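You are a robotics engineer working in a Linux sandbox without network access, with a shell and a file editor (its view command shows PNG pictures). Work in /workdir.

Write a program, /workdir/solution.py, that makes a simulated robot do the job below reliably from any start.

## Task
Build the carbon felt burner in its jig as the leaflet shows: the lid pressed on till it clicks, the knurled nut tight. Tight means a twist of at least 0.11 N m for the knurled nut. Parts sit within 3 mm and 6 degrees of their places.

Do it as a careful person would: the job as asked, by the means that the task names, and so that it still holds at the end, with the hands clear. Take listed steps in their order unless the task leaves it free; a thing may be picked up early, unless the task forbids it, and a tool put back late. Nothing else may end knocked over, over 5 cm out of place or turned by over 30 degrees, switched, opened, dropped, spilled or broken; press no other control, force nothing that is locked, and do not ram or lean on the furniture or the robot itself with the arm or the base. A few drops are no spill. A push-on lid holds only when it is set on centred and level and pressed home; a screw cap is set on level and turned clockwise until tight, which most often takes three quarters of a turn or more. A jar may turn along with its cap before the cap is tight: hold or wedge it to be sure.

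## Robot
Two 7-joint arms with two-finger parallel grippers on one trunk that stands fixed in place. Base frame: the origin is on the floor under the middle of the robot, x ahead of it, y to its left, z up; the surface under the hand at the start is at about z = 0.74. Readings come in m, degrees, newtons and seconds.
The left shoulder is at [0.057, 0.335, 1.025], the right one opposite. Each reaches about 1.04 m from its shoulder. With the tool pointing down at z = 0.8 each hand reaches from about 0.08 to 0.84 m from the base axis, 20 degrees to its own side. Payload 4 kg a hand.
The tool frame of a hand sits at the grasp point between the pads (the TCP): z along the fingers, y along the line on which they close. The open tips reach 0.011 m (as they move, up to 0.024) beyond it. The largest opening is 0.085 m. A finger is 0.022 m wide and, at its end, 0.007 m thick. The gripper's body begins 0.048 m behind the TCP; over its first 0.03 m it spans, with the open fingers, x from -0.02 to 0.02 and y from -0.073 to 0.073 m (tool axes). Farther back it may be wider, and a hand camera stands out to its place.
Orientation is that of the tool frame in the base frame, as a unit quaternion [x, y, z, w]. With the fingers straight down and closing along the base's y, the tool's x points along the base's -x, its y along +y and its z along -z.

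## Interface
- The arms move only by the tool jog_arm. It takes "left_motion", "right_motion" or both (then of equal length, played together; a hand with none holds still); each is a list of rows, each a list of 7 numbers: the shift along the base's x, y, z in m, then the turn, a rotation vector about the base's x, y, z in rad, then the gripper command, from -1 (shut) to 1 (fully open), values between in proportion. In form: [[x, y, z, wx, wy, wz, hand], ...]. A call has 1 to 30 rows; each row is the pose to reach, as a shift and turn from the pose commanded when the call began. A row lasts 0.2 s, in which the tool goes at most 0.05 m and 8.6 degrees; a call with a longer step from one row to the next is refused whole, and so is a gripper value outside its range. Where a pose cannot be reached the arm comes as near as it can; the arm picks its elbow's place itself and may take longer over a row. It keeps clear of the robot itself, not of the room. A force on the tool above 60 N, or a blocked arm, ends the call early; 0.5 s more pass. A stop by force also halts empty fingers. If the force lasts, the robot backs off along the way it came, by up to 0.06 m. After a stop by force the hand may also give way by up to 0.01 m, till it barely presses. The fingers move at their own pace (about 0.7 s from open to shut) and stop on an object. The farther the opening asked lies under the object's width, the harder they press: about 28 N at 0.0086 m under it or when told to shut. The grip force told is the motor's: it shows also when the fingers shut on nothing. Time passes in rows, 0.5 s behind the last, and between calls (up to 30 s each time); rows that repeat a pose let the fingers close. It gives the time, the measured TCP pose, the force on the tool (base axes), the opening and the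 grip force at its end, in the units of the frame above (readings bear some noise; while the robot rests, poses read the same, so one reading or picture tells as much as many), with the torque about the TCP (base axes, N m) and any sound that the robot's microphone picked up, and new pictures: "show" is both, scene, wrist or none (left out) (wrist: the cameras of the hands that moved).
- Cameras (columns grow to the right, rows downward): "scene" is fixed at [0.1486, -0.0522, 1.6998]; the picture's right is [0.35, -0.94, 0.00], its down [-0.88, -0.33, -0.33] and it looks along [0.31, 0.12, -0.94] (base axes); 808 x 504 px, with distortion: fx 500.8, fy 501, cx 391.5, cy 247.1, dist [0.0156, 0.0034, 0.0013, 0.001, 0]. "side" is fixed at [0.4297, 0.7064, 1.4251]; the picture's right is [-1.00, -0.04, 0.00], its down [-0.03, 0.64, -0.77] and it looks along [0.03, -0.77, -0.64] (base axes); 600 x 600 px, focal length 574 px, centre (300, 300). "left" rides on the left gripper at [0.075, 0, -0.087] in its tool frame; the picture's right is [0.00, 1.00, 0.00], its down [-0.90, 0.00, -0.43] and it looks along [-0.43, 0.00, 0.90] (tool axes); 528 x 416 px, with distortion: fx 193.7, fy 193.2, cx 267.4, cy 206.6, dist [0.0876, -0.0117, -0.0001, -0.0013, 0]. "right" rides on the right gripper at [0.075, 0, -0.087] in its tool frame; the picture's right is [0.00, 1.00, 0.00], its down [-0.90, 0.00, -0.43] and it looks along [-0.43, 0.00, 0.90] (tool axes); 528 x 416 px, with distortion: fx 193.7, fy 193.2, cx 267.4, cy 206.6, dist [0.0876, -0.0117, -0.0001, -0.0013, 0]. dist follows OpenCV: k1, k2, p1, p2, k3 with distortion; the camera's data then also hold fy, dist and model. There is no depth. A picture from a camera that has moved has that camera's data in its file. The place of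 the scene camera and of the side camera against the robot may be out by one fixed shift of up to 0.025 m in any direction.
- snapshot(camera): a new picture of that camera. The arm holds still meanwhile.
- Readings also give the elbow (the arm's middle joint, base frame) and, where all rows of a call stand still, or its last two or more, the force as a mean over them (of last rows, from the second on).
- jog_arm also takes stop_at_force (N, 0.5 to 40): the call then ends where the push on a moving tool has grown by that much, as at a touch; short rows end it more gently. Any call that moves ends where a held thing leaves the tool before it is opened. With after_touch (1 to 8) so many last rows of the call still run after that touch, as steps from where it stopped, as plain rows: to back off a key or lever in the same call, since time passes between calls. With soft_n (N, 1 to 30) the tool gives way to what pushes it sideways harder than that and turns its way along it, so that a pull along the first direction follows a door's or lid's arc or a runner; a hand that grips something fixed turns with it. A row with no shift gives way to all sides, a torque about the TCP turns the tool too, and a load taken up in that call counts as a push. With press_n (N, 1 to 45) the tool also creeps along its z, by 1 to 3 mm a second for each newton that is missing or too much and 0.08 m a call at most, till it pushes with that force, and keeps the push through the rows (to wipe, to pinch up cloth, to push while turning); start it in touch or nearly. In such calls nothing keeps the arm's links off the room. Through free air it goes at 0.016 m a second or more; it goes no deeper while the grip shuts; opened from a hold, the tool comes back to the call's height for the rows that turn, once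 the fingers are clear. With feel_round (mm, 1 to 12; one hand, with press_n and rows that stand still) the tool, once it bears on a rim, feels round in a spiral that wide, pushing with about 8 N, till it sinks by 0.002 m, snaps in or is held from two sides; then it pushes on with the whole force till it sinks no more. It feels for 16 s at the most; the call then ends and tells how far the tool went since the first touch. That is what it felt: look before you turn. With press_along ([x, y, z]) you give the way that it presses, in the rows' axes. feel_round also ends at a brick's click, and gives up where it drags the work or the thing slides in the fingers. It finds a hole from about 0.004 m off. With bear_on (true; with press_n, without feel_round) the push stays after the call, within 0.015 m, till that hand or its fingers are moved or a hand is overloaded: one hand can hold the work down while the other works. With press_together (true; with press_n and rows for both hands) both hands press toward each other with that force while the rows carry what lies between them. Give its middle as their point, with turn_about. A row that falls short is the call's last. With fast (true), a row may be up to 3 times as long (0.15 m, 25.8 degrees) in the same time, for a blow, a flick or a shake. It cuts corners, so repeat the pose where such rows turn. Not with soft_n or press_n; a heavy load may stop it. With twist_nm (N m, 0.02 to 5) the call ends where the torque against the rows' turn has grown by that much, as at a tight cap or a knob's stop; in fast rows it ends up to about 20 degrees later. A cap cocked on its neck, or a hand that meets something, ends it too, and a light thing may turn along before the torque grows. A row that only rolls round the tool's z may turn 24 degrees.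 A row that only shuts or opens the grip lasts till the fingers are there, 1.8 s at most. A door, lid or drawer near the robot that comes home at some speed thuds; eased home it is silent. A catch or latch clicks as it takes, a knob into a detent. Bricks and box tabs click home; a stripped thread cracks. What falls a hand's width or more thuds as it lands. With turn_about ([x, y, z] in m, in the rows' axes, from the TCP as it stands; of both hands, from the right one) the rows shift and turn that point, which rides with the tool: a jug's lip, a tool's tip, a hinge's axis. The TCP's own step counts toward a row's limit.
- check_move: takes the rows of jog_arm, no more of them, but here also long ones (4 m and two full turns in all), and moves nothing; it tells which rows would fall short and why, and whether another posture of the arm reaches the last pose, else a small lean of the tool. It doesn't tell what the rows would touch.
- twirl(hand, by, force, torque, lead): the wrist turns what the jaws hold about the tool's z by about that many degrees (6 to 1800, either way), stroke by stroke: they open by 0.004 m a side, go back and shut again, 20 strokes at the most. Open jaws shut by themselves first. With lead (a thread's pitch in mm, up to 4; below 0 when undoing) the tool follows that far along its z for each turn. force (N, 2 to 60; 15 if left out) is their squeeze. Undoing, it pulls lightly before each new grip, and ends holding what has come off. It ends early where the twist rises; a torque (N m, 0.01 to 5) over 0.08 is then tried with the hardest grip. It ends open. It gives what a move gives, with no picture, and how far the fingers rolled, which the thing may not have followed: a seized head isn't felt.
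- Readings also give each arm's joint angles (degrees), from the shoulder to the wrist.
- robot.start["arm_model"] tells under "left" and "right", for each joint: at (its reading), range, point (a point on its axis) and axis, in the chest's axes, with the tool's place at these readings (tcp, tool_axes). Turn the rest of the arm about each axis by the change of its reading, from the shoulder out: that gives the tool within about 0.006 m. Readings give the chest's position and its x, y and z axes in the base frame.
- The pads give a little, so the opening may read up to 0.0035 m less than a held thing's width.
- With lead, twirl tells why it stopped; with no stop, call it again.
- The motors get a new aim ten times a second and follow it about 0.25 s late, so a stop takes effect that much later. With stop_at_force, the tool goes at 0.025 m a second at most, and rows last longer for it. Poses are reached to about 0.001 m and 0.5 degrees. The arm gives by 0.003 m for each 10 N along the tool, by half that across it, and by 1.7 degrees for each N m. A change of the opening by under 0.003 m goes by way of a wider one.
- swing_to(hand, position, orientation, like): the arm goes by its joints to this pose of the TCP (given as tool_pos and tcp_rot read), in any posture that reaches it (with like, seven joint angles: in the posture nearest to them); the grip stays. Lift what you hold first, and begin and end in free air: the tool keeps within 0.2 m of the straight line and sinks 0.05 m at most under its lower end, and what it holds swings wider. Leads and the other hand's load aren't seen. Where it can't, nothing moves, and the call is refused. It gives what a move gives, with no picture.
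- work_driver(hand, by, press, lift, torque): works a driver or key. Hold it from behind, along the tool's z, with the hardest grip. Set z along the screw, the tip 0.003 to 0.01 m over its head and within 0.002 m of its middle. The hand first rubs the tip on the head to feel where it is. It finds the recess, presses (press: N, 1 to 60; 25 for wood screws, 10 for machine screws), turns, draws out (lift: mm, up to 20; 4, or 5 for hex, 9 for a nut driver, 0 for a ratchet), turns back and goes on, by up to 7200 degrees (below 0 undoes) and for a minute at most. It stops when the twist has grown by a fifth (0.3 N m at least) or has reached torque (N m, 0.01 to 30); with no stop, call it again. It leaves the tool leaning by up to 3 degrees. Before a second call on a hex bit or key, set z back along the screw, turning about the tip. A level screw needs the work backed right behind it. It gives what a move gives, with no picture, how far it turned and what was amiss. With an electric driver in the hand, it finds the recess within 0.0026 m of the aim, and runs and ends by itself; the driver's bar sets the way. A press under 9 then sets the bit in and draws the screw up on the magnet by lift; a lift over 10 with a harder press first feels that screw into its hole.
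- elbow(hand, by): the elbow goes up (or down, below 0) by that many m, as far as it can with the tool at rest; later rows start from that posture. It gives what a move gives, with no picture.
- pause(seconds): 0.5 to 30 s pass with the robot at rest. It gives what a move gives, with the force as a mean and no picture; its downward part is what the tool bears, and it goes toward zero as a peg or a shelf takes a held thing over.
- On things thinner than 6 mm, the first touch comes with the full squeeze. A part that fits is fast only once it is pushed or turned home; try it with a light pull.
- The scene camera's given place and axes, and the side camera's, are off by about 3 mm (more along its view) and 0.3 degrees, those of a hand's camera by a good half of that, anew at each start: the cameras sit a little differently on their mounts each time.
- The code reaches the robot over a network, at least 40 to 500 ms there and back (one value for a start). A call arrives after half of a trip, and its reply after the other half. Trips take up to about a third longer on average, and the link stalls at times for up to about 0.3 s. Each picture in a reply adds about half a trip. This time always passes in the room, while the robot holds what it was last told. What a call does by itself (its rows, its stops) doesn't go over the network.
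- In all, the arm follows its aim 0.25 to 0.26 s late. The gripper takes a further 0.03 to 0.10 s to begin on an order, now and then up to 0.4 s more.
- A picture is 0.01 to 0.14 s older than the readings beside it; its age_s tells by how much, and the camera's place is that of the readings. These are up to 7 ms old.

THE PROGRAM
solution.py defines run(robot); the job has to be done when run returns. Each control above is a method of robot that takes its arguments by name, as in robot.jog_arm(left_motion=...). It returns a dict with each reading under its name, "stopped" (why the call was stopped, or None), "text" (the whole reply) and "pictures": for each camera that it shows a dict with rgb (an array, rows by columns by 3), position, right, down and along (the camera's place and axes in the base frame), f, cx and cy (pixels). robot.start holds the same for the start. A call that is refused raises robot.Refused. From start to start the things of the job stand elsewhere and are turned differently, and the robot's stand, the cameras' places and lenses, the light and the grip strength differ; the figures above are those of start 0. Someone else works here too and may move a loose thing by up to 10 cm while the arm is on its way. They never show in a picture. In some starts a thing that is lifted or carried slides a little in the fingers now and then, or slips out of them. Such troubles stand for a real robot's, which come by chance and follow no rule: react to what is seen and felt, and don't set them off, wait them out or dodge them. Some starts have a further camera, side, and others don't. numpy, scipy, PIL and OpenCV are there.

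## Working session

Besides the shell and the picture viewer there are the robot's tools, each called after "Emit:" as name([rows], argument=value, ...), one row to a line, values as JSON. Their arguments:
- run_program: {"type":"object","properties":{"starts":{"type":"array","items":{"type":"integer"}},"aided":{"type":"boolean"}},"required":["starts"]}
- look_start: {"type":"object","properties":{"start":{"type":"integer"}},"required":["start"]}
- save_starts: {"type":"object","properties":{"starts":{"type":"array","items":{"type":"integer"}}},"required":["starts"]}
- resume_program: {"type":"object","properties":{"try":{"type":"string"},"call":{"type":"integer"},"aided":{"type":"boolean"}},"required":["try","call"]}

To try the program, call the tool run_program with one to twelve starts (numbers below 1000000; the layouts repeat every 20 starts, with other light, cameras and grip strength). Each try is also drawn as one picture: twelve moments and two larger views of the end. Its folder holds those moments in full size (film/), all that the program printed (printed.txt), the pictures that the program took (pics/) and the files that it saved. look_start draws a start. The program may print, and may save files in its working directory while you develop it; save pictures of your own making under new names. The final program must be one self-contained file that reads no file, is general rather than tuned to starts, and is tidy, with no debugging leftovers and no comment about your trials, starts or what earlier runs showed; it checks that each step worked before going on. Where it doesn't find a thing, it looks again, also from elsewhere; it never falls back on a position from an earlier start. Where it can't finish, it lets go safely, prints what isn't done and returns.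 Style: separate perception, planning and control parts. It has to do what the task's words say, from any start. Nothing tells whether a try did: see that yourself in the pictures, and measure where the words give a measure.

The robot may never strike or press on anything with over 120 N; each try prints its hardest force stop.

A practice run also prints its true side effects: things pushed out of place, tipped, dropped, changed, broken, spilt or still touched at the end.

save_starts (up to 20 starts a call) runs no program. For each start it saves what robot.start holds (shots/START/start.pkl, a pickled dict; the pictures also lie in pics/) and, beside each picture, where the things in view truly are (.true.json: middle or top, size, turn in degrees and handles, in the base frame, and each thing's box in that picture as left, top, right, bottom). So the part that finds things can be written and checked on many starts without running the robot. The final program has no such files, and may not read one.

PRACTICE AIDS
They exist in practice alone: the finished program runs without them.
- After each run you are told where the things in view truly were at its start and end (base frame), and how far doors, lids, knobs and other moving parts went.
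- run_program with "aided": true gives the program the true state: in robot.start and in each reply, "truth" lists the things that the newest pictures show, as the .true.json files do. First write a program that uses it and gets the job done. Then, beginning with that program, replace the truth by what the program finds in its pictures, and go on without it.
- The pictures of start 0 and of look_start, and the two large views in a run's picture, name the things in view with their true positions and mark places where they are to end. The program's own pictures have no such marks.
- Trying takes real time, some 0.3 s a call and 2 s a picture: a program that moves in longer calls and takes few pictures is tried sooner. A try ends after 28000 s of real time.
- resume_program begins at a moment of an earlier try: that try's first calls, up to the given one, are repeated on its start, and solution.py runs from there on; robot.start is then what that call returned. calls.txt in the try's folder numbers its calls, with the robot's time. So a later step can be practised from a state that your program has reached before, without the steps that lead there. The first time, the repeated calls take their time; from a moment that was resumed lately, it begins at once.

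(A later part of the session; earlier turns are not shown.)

View /workdir/v/scene0.png

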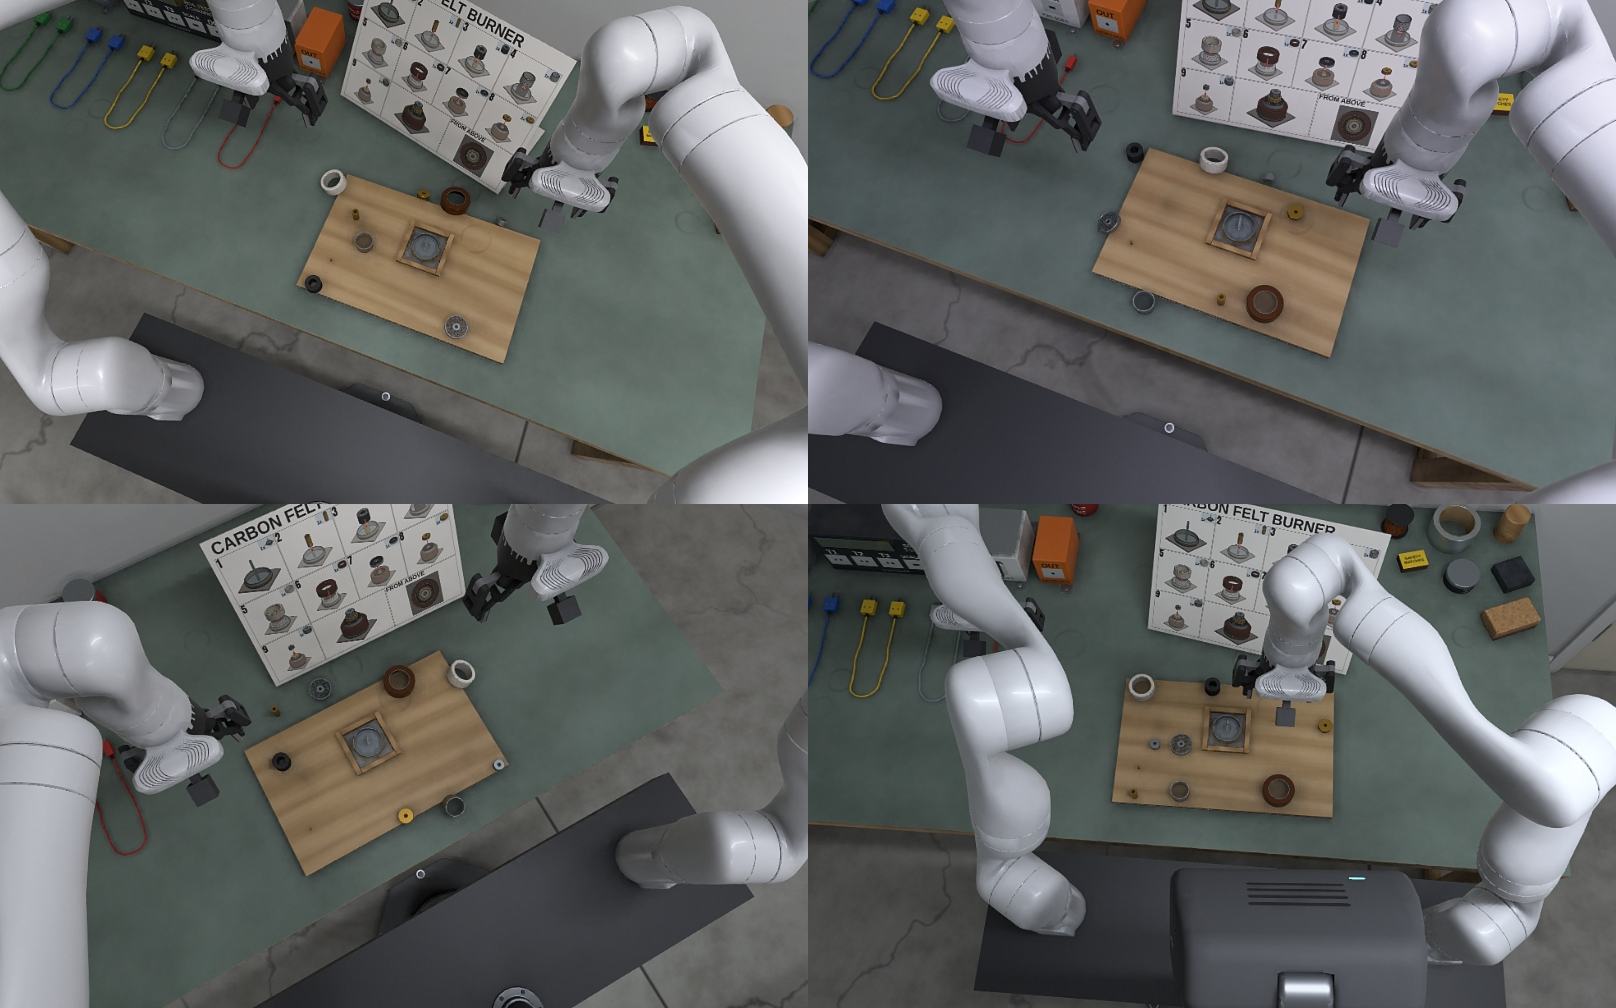

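View /workdir/v/scene4.png

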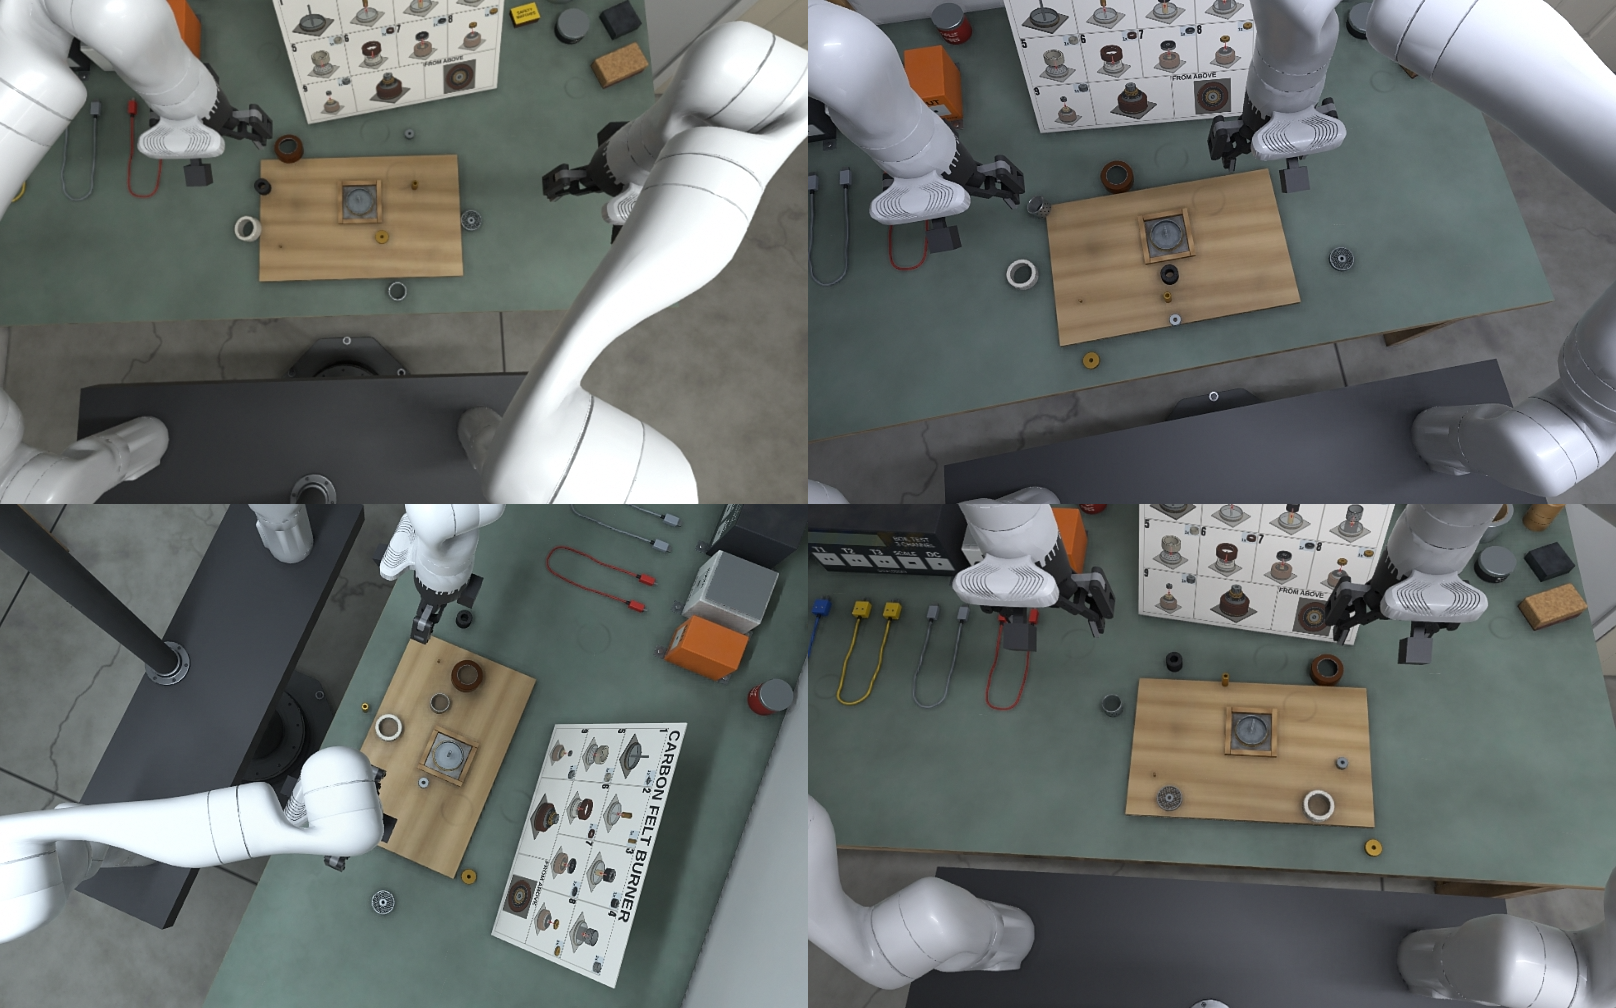

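View /workdir/v/scene8.png

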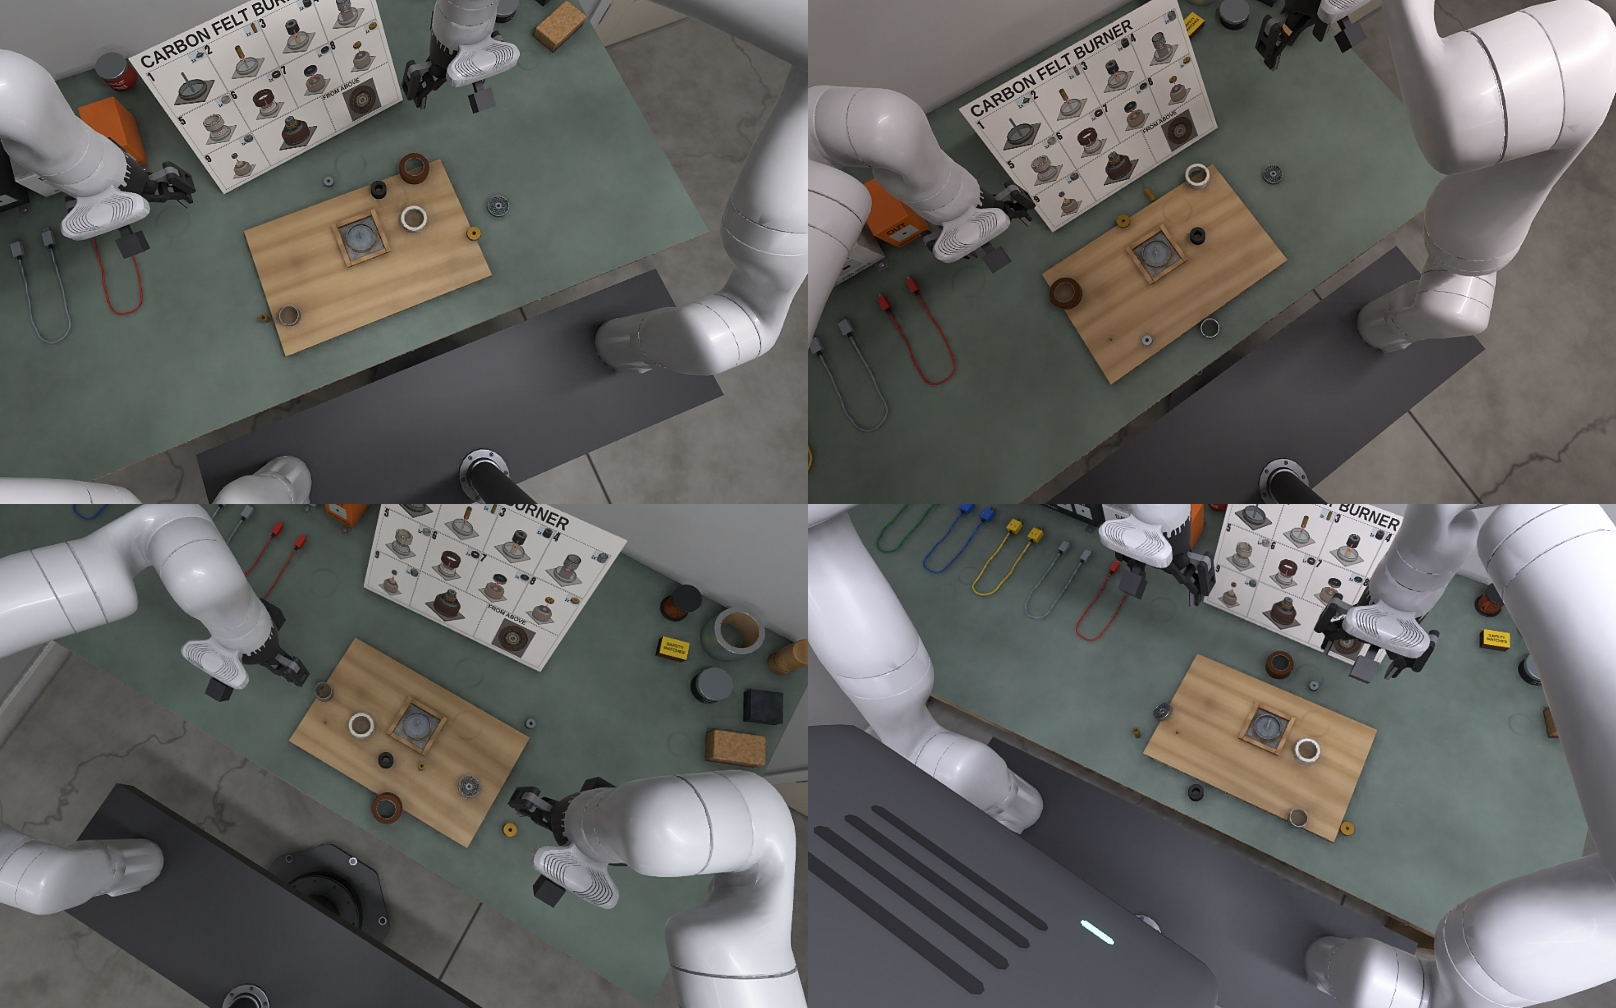

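```bash
cd /workdir; cat > lib0.py <<'EOF'
import numpy as np, pickle, os
from scipy.spatial.transform import Rotation as Rot
DOWN=np.array([[-1,0,0],[0,1,0],[0,0,-1.]])
def down(yaw=0): return Rot.from_euler('z',yaw,degrees=True).as_matrix()@DOWN
class Arm:
    def __init__(s,robot,side):
        s.r=robot; s.side=side; st=robot.start
        s.p=np.array(st[side+'_tool_pos']); s.R=Rot.from_quat(st[side+'_tcp_rot']).as_matrix(); s.g=1.; s.last=st
    def go(s,p,R=None,g=None,step=0.045,hold=0,**kw):
        p=np.array(p,float); R=s.R if R is None else R; g=s.g if g is None else g
        while True:
            d=p-s.p; w=Rot.from_matrix(R@s.R.T).as_rotvec()
            n=max(1,int(np.ceil(max(np.linalg.norm(d)/step,np.degrees(np.linalg.norm(w))/8.))))
            m=min(n,30-hold)
            rows=[list(d*(i+1)/n)+list(w*(i+1)/n)+[g] for i in range(m)]
            rows+= [rows[-1]]*hold
            s.last=s.r.jog_arm(**{s.side+'_motion':[[float(x) for x in r] for r in rows]},**kw)
            s.p=s.p+d*m/n; s.R=Rot.from_rotvec(w*m/n).as_matrix()@s.R; s.g=g
            if s.last['stopped']:
                s.p=np.array(s.last[s.side+'_tool_pos']); s.R=Rot.from_quat(s.last[s.side+'_tcp_rot']).as_matrix(); break
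            if m==n: break
        return s.last
EOF
cat > solution.py <<'EOF'
import sys,os
print(os.getcwd(), os.listdir('.'), os.path.exists('/workdir/lib0.py'))
EOF
cat lib0.py >> solution.py
cat >> solution.py <<'EOF'
CAMP=np.array([0.075,0,-0.087]); CAMR=np.array([[0,1,0],[-0.9026,0,-0.4305],[-0.4305,0,0.9026]]).T
def look(a,target,direc,dist,up=(0,0,1)):
    z=np.array(direc,float); z/=np.linalg.norm(z)
    x=np.cross(z,up); x/=np.linalg.norm(x); y=np.cross(z,x)
    C=np.stack([x,y,z],1); R=C@CAMR.T
    p=np.array(target)-z*dist-R@CAMP
    return p,R
def run(robot):
    T={t['name']:t for t in robot.start['truth']} if isinstance(robot.start['truth'],list) else robot.start['truth']
    print(robot.start['truth'])
    L=Arm(robot,'left'); Rr=Arm(robot,'right')
    Rr.go([0.4,-0.35,1.05])
    lf=T['felt burner leaflet']; c=np.array(lf['centre']); yaw=np.radians(lf['yaw'])
    ex=np.array([np.cos(yaw),np.sin(yaw),0]); ey=np.array([-np.sin(yaw),np.cos(yaw),0])
    upv=ey*0.193+np.array([0,0,0.265]); upv/=np.linalg.norm(upv); n=np.cross(ex,upv)
    print(ex,ey,n)
    for v in (0.06,-0.02,-0.10):
      for u in (-0.14,-0.045,0.045,0.14):
        tgt=c+ex*u+upv*v
        # tool z along -n : camera sees the panel obliquely
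        z=-n; x=np.cross(ex,z)*-1; 
        R=np.stack([np.cross(-ex,z),-ex,z],1)
        p=tgt+n*0.035+upv*0.05
        r=L.go(p,R,hold=1); print(r['text'][:200])
        robot.snapshot(camera='left')
    L.go([0.5,0.1,0.95],down(0))
    for nme in ['burner tin','brass core tube','carbon felt coil','drilled inner wall','white wick ring','gauze cover','brass flame spreader','brown burner lid','knurled nut']:
        t=T[nme]; c=np.array(t['centre'])
        L.go([c[0]+0.03,c[1],0.85],down(0))
        r=L.go([c[0]+0.03,c[1],0.83],down(0),hold=1,show='wrist')
        L.go([c[0]+0.03,c[1],0.85],down(0))
    print(r['text'])
EOF
```

```text
(no output)
```

Emit:
run_program(starts=[0], aided=true)

```text
start 0: the program ran to its end; ended at 84 s after 53 calls; force stops 0; side effects: none; picture: runs/002_start0/film.png
truly, at the start (base frame, m): brass core tube middle [0.488, 0.154, 0.768], turned 41.0 degrees; carbon felt coil middle [0.326, 0.175, 0.764], turned 50.0 degrees; drilled inner wall middle [0.44, 0.116, 0.764], turned 150.0 degrees; white wick ring middle [0.543, 0.227, 0.758], turned -2.0 degrees; gauze cover middle [0.347, -0.107, 0.756], turned -115.0 degrees; brass flame spreader middle [0.586, 0.044, 0.749], turned -20.0 degrees; brown burner lid middle [0.593, -0.023, 0.758], turned -10.0 degrees; knurled nut middle [0.585, -0.125, 0.75], turned 106.0 degrees; burner tin middle [0.475, 0.0, 0.78], turned -90.0 degrees; felt burner project board middle [0.445, 0.0, 0.752], turned -90.0 degrees; felt burner leaflet middle [0.793, 0.076, 0.873], turned -105.0 degrees; red lead middle [0.584, 0.46, 0.743]; red plug middle [0.702, 0.43, 0.746], turned -90.0 degrees
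truly, at the end (base frame, m): brass core tube middle [0.488, 0.154, 0.768], turned 41.0 degrees; carbon felt coil middle [0.326, 0.175, 0.764], turned 50.0 degrees; drilled inner wall middle [0.44, 0.116, 0.764], turned 150.0 degrees; white wick ring middle [0.543, 0.227, 0.758], turned -2.0 degrees; gauze cover middle [0.347, -0.107, 0.756], turned -115.0 degrees; brass flame spreader middle [0.586, 0.044, 0.749], turned -20.0 degrees; brown burner lid middle [0.593, -0.023, 0.758], turned -10.0 degrees; knurled nut middle [0.585, -0.125, 0.75], turned 106.0 degrees; burner tin middle [0.475, 0.0, 0.78], turned -90.0 degrees; felt burner project board middle [0.445, 0.0, 0.752], turned -90.0 degrees; felt burner leaflet middle [0.807, 0.07, 0.873], turned -106.0 degrees; yellow match box middle [0.895, -0.375, 0.748], turned -75.0 degrees; spool of copper wire middle [0.985, -0.34, 0.764], turned -76.0 degrees; tin of stove black middle [0.86, -0.475, 0.755], turned -71.0 degrees
 0.884, -0.058, 0.45]
left_contact_force: [0.0, -0.1, 0.0]
left_torque: [-0.01, 0.02, -0.01]
left_width: 0.0849
left_grasp_forc
time: 15.8
left_tool_pos: [0.8179, 0.2142, 0.9164]
left_tcp_rot: [0.117, 0.884, -0.058, 0.45]
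left_contact_force: [-0.5, -1.0, -0.7]
left_torque: [0.03, 0.01, 0.01]
left_width: 0.0849
left_grasp_force
time: 18.2
left_tool_pos: [0.7941, 0.1227, 0.9167]
left_tcp_rot: [0.116, 0.884, -0.057, 0.45]
left_contact_force: [-0.4, -0.3, -0.3]
left_torque: [-0.01, 0.01, -0.02]
left_width: 0.0849
left_grasp_for
time: 20.4
left_tool_pos: [0.7697, 0.0352, 0.9165]
left_tcp_rot: [0.117, 0.884, -0.058, 0.45]
left_contact_force: [-0.1, 1.2, 0.1]
left_torque: [0.03, 0.01, -0.02]
left_width: 0.0849
left_grasp_force:
time: 23.0
left_tool_pos: [0.7459, -0.0572, 0.9163]
left_tcp_rot: [0.117, 0.884, -0.058, 0.45]
left_contact_force: [-0.3, 0.1, -0.5]
left_torque: [-0.02, -0.02, -0.01]
left_width: 0.0849
left_grasp_fo
time: 26.3
left_tool_pos: [0.7745, 0.226, 0.8533]
left_tcp_rot: [0.117, 0.884, -0.058, 0.45]
left_contact_force: [0.5, -0.6, -0.2]
left_torque: [-0.01, 0.01, 0.02]
left_width: 0.0849
left_grasp_force:
time: 28.7
left_tool_pos: [0.749, 0.1342, 0.8538]
left_tcp_rot: [0.116, 0.884, -0.057, 0.45]
left_contact_force: [0.0, 0.4, -0.1]
left_torque: [-0.05, 0.01, 0.02]
left_width: 0.0849
left_grasp_force: 
time: 31.1
left_tool_pos: [0.725, 0.0467, 0.8538]
left_tcp_rot: [0.117, 0.884, -0.057, 0.45]
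left_contact_force: [0.5, 0.0, 1.2]
left_torque: [-0.02, -0.04, -0.01]
left_width: 0.0849
left_grasp_force:
time: 33.6
left_tool_pos: [0.7013, -0.0448, 0.8531]
left_tcp_rot: [0.117, 0.884, -0.058, 0.45]
left_contact_force: [0.2, 0.2, 0.0]
left_torque: [-0.01, -0.02, -0.01]
left_width: 0.0849
left_grasp_forc
time: 82.4
left_tool_pos: [0.6152, -0.1252, 0.8302]
left_tcp_rot: [0.0, 1.0, 0.0, -0.001]
left_contact_force: [0.2, 2.1, 0.1]
left_torque: [-0.01, 0.0, -0.03]
left_width: 0.0849
left_grasp_force: 0.0
left_joint angles: [33.8, 78.7, -62.1, 15.5, 60.2, 93.9, 132.5]
left_elbow: [0.4064, 0.1093, 1.1115]
right_tool_pos: [0.4006, -0.3502, 1.0495]
right_tcp_rot: [0.0, 1.0, 0.0, 0.0]
right_contact_force: [-0.1, -0.4, 0.3]
right_torque: [0.06, -0.01, 0.01]
right_width: 0.0851
right_grasp_force: 0.1
right_joint angles: [-45.9, 9.3, -48.9, 99.2, 7.2, 74.7, 175.5]
right_elbow: [0.0995, -0.3798, 1.4412]
left joints allow a turn about the tool's z of: [40.0, -310.0]
chest position: [-0.0, -0.0001, 1.025]
chest axes: [[1.0, 0.0, 0.0], [0.0, 1.0, 0.0], [0.0, 0.0, 1.0]]
```

```bash
cd /workdir; ls -R runs | head -90; head -c 1500 runs/002_start0/printed.txt; cat runs/002_start0/calls.txt | head -20
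```

```text
runs:
002_start0

runs/002_start0:
calls.txt
film
film.png
pics
printed.txt
solution.py

runs/002_start0/film:
00_0s.png
01_6s.png
02_18s.png
03_24s.png
04_30s.png
05_43s.png
06_49s.png
07_60s.png
08_66s.png
09_72s.png
10_84s.png
11_84s.png

runs/002_start0/pics:
000_left.json
000_left.png
000_right.json
000_right.png
000_scene.json
000_scene.png
000_side.json
000_side.png
004_left.json
004_left.png
006_left.json
006_left.png
008_left.json
008_left.png
011_left.json
011_left.png
013_left.json
013_left.png
016_left.json
016_left.png
018_left.json
018_left.png
020_left.json
020_left.png
023_left.json
023_left.png
025_left.json
025_left.png
028_left.json
028_left.png
030_left.json
030_left.png
034_left.json
034_left.png
038_left.json
038_left.png
042_left.json
042_left.png
046_left.json
046_left.png
050_left.json
050_left.png
054_left.json
054_left.png
058_left.json
058_left.png
061_left.json
061_left.png
065_left.json
065_left.png
/workdir/runs/002_start0 ['.link', 'solution.py', 'printed.txt'] True
[{'name': 'brass core tube', 'centre': [0.488, 0.154, 0.768], 'size': [0.013, 0.012, 0.032], 'yaw': 41.0, 'tilt': 0, 'foot_top_z': [0.752, 0.783]}, {'name': 'carbon felt coil', 'centre': [0.326, 0.175, 0.764], 'size': [0.031, 0.031, 0.024], 'yaw': 50.0, 'tilt': 0, 'foot_top_z': [0.752, 0.776]}, {'name': 'drilled inner wall', 'centre': [0.44, 0.116, 0.764], 'size': [0.036, 0.036, 0.024], 'yaw': 150.0, 'tilt': 0, 'foot_top_z': [0.752, 0.776]}, {'name': 'white wick ring', 'centre': [0.543, 0.227, 0.758], 'size': [0.051, 0.051, 0.022], 'yaw': -2.0, 'tilt': 18, 'foot_top_z': [0.739, 0.777]}, {'name': 'gauze cover', 'centre': [0.347, -0.107, 0.756], 'size': [0.043, 0.043, 0.009], 'yaw': -115.0, 'tilt': 0, 'foot_top_z': [0.752, 0.761]}, {'name': 'brass flame spreader', 'centre':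 [0.586, 0.044, 0.749], 'size': [0.028, 0.027, 0.01], 'yaw': -20.0, 'tilt': 30, 'foot_top_z': [0.736, 0.762]}, {'name': 'brown burner lid', 'centre': [0.593, -0.023, 0.758], 'size': [0.06, 0.06, 0.021], 'yaw': -10.0, 'tilt': 15, 'foot_top_z': [0.739, 0.777]}, {'name': 'knurled nut', 'centre': [0.585, -0.125, 0.75], 'size': [0.02, 0.019, 0.012], 'yaw': 106.0, 'tilt': 46, 'foot_top_z': [0.737, 0.764]}, {'name': 'burner tin', 'centre': [0.475, 0.0, 0.78], 'size': [0.07, 0.07, 0.056], 'yaw': -90.0, 'tilt': 0, 'foot_top_z': [0.752, 0.808]}, {'name': 'felt burner project board', 'centre': [0.445, 0.0, 0.752], 'size': [0.42, 0.26, 0.024], 'yaw': -1 2.3 s jog_arm
2 5.3 s jog_arm
3 5.8 s snapshot
4 7.7 s jog_arm
5 8.2 s snapshot
6 10.0 s jog_arm
7 10.4 s snapshot
8 12.4 s jog_arm
9 12.8 s snapshot
10 15.8 s jog_arm
11 16.2 s snapshot
12 18.2 s jog_arm
13 18.7 s snapshot
14 20.4 s jog_arm
15 20.9 s snapshot
16 23.0 s jog_arm
17 23.4 s snapshot
18 26.3 s jog_arm
19 26.8 s snapshot
20 28.7 s jog_arm
```

View /workdir/runs/002_start0/film.png

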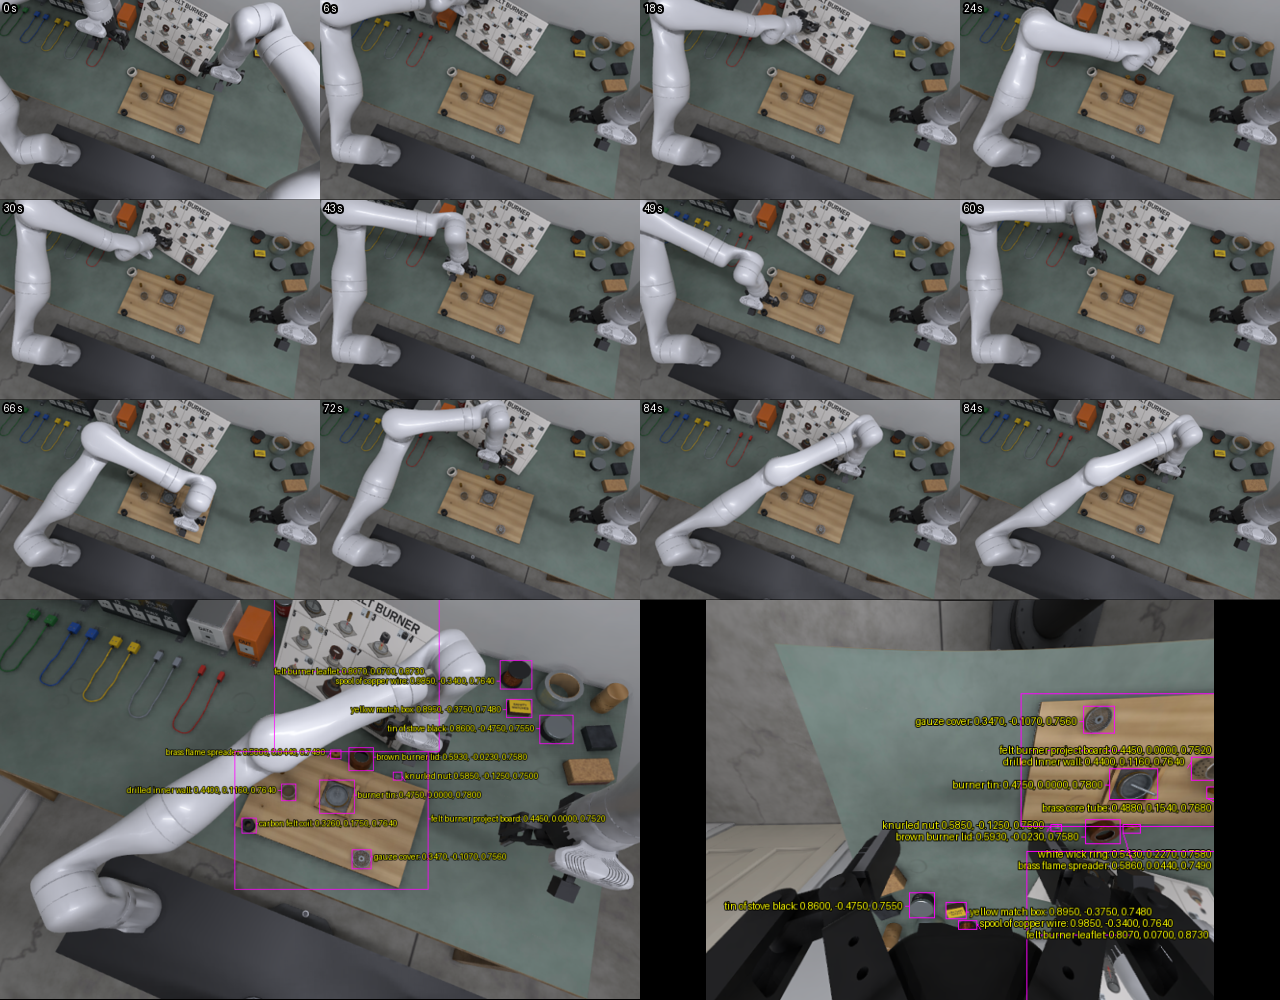

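```bash
cd /workdir; python3 -c "
from PIL import Image
import glob
f=sorted(glob.glob('runs/002_start0/pics/*_left.png'))[1:]
W=Image.new('RGB',(528*4,416*3))
for i in range(12):
    W.paste(Image.open(f[i]).rotate(180),((i%4)*528,(i//4)*416))
W.save('v/a.png')
W=Image.new('RGB',(528*3,416*3))
for i in range(9):
    W.paste(Image.open(f[12+i]),((i%3)*528,(i//3)*416))
W.save('v/b.png')
"
```

```text
(no output)
```

View /workdir/v/a.png

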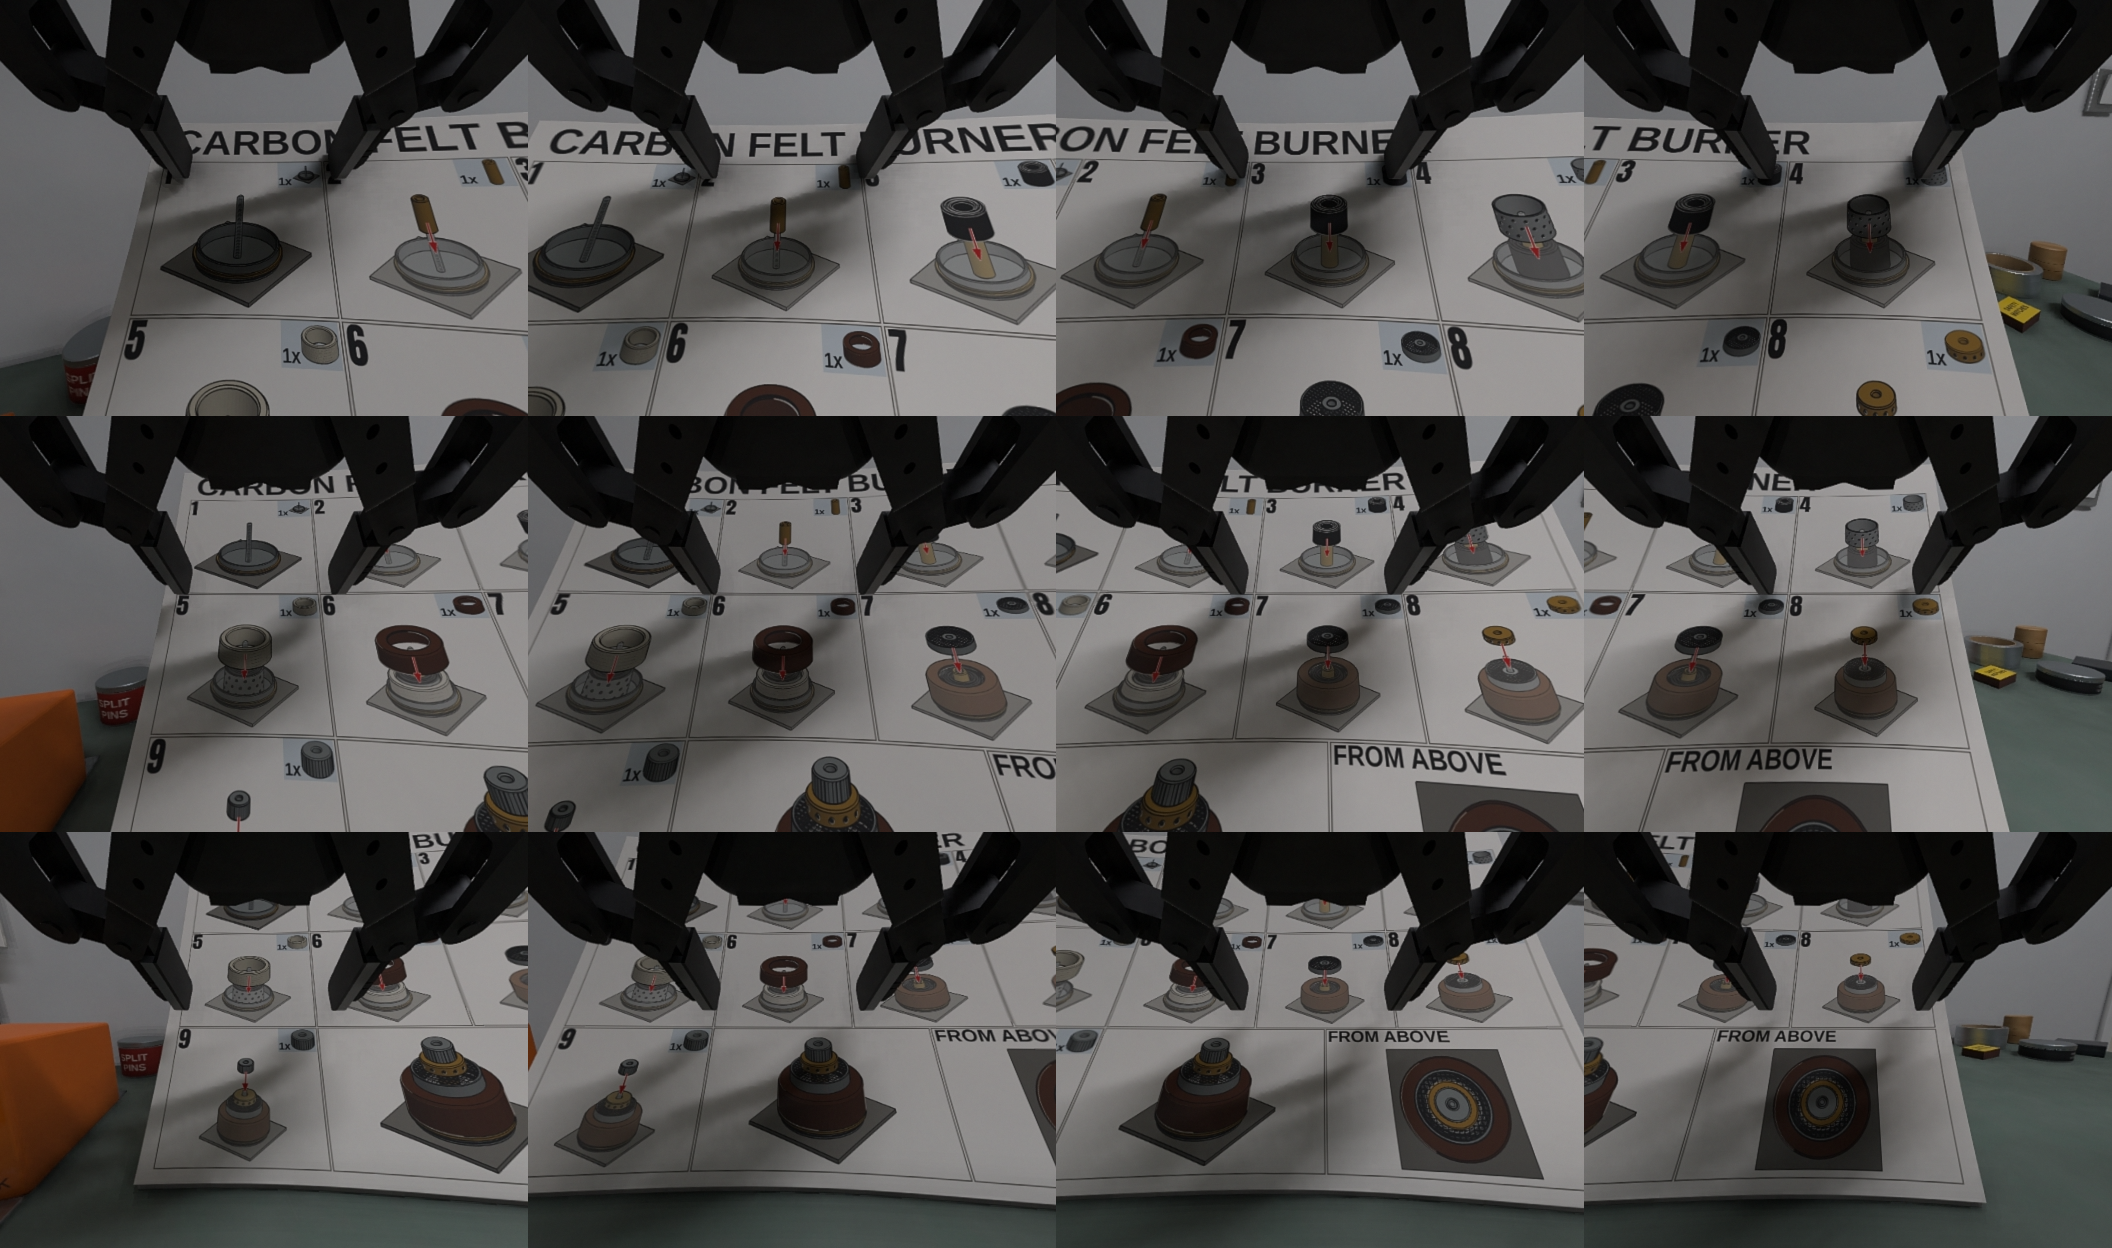

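View /workdir/v/b.png

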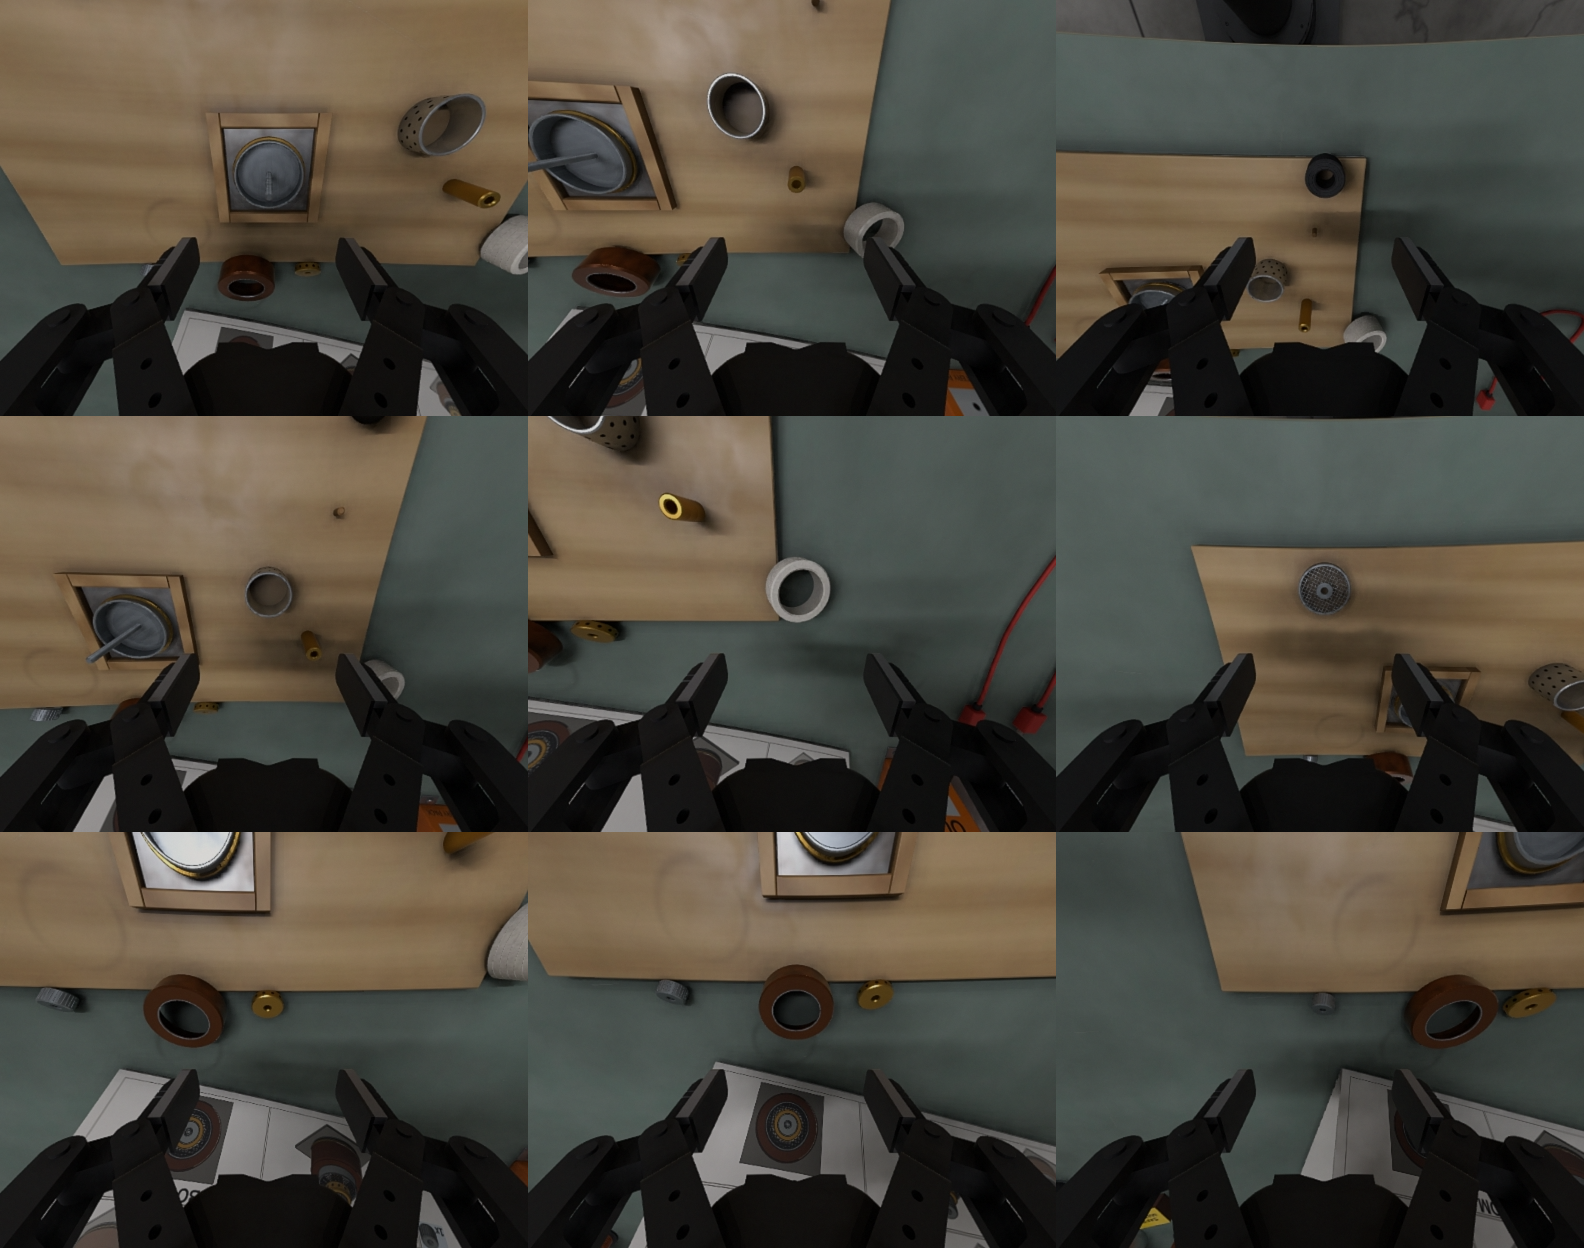

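```bash
cd /workdir; cat > lib0.py <<'EOF'
import numpy as np, pickle, os
from scipy.spatial.transform import Rotation as Rot
DOWN=np.array([[-1,0,0],[0,1,0],[0,0,-1.]])
CAMP=np.array([0.075,0,-0.087]); CAMR=np.array([[0,1,0],[-0.9026,0,-0.4305],[-0.4305,0,0.9026]]).T
def rz(a): return Rot.from_euler('z',a,degrees=True).as_matrix()
def ry(a): return Rot.from_euler('y',a,degrees=True).as_matrix()
def rx(a): return Rot.from_euler('x',a,degrees=True).as_matrix()
def down(yaw=0): return rz(yaw)@DOWN
def tip(w): return 0.011+np.sqrt(0.05715**2-(w/2-0.00544)**2)-0.0435
def gcmd(w): return float(np.clip(w/0.085*2-1,-1,1))
LOG=[]
class Arm:
    def __init__(s,robot,side):
        s.r=robot; s.side=side; s.g=1.; s.upd(robot.start)
    def upd(s,r):
        s.last=r; s.p=np.array(r[s.side+'_tool_pos']); s.R=Rot.from_quat(r[s.side+'_tcp_rot']).as_matrix()
        s.w=r[s.side+'_width']; s.f=np.array(r[s.side+'_contact_force'])
        return r
    def go(s,p,R=None,g=None,step=0.045,hold=0,**kw):
        p=np.array(p,float); R=s.R if R is None else R; g=s.g if g is None else g; s.g=g
        while True:
            d=p-s.p; w=Rot.from_matrix(R@s.R.T).as_rotvec()
            n=max(1,int(np.ceil(max(np.linalg.norm(d)/step,np.degrees(np.linalg.norm(w))/8.))))
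            m=min(n,30-hold)
            rows=[list(d*(i+1)/n)+list(w*(i+1)/n)+[g] for i in range(m)]
            rows+= [rows[-1]]*hold
            s.upd(s.r.jog_arm(**{s.side+'_motion':[[float(x) for x in r] for r in rows]},**kw))
            if s.last['stopped']: print('STOP',s.last['stopped']); break
            if m==n: break
        return s.last
    def grip(s,w,**kw):
        s.g=gcmd(w); return s.upd(s.r.jog_arm(**{s.side+'_motion':[[0,0,0,0,0,0,s.g]]},**kw))
    def snap(s,tag,cam=None):
        r=s.r.snapshot(camera=cam or s.side)
        LOG.append(dict(tag=tag,side=s.side,pic=r['pictures'][cam or s.side],truth=r.get('truth'),read={k:v for k,v in s.last.items() if k not in('pictures','truth')},rkeys=list(r.keys())))
        return r
    def st(s): return f"{s.side} p={s.p.round(4)} rv={np.degrees(Rot.from_matrix(s.R@DOWN.T).as_rotvec()).round(2)} w={s.w} f={s.f} gf={s.last[s.side+'_grasp_force']} tq={s.last[s.side+'_torque']} t={s.last['time']}"
def dump(n='log.pkl'): pickle.dump(LOG,open(n,'wb'))
def view(target,R,dist,ang=0):
    """tool position that has target at dist from camera, ang deg from tool z toward the fingers"""
    a=np.radians(ang); return np.array(target)-R@(CAMP+dist*np.array([-np.sin(a),0,np.cos(a)]))
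EOF
cat > solution.py <<'EOF'
import sys; sys.path.insert(0,'/workdir')
from lib0 import *
def run(robot):
  try:
    T={t['name']:t for t in robot.start['truth']}
    L=Arm(robot,'left'); R=Arm(robot,'right')
    R.go([0.4,-0.35,1.0])
    tin=np.array(T['burner tin']['centre'])
    # finger reach
    spot=np.array([0.32,-0.05])
    L.go([*spot,0.85],down(0))
    for w in (0.085,0.06,0.04,0.02,0.0):
        L.go([*spot,0.752+tip(w)+0.008],down(0)); L.grip(w); print(L.st()); L.snap(f'fing{w}')
        r=L.go([*spot,0.752+tip(w)-0.004],down(0),step=0.001,stop_at_force=3); print(w,'pred',0.752+tip(w),L.st())
        if w==0.0: print(r['text'])
        L.go([*spot,0.79],down(0))
    L.go([*spot,0.86],down(0),g=1)
    c=np.array([tin[0],tin[1],0.765])
    for yaw,tl,d,a in [(0,0,0.16,5),(90,0,0.16,5),(-90,0,0.16,5),(45,0,0.17,25),(-45,0,0.17,25),(0,-25,0.11,0),(-60,-25,0.11,0),(60,-25,0.11,0),(0,-45,0.09,0),(-60,-45,0.09,0)]:
        Rt=rz(yaw)@ry(tl)@DOWN
        p=view(c,Rt,d,a); print(p)
        L.go([p[0],p[1],0.88],Rt); L.go(p,Rt,hold=1); print(L.st(),L.last['left_joint angles']); L.snap('tin'); L.go([p[0],p[1],0.88],Rt)
    L.go([tin[0],tin[1],0.88],down(0))
    hp=np.array([0.42,0.03,0.98]); Rh=rx(-75)@down(-90)
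    for nme in ['brass core tube','carbon felt coil','drilled inner wall','white wick ring','gauze cover','brass flame spreader','brown burner lid','knurled nut']:
        t=T[nme]; c=np.array(t['centre']); d=t['size'][1]; z0,z1=t['foot_top_z']
        A=L
        for yaw,tl,dd in [(0,0,0.15),(0,-25,0.10),(-60,-40,0.09)]:
            Rt=rz(yaw)@ry(tl)@DOWN; p=view(c,Rt,dd,0)
            A.go([p[0],p[1],0.87],Rt); A.go(p,Rt,hold=1); A.snap('top '+nme); A.go([p[0],p[1],0.87],Rt)
        zt=max(z0+0.002,z1-0.010)
        A.go([c[0],c[1],0.86],down(0),g=gcmd(d+0.016)); A.go([c[0],c[1],zt+tip(d)],down(0),step=0.02,hold=1); print(nme,A.st())
        A.grip(d-0.006); print(A.st()); A.snap('grasp '+nme)
        A.go([c[0],c[1],0.88]); A.snap('lift '+nme)
        A.go(hp,rx(-75)@down(0)); print(A.st(),A.last['left_joint angles'])
        pc=A.p+A.R[:,2]*(tip(d)+zt-z0)
        R.upd(A.last)
        for tl,yw in [(75,0),(55,0),(75,-35)]:
            Rt=rz(yw)@rx(tl)@down(0); p=view(pc,Rt,0.075,0)
            R.go(p-Rt[:,2]*0.08,Rt); R.go(p,Rt,hold=1); print(R.st()); R.snap('under '+nme)
            R.go(p-Rt[:,2]*0.08,Rt)
        R.go([0.42,-0.3,1.0],rx(60)@down(0))
        A.go([c[0],c[1],0.88],down(0)); A.go([c[0],c[1],zt+tip(d)+0.0005],down(0),step=0.02); A.grip(d+0.016); A.go([c[0],c[1],0.87],g=None); A.grip(0.085)
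  finally: dump()
EOF
```

```text
(no output)
```

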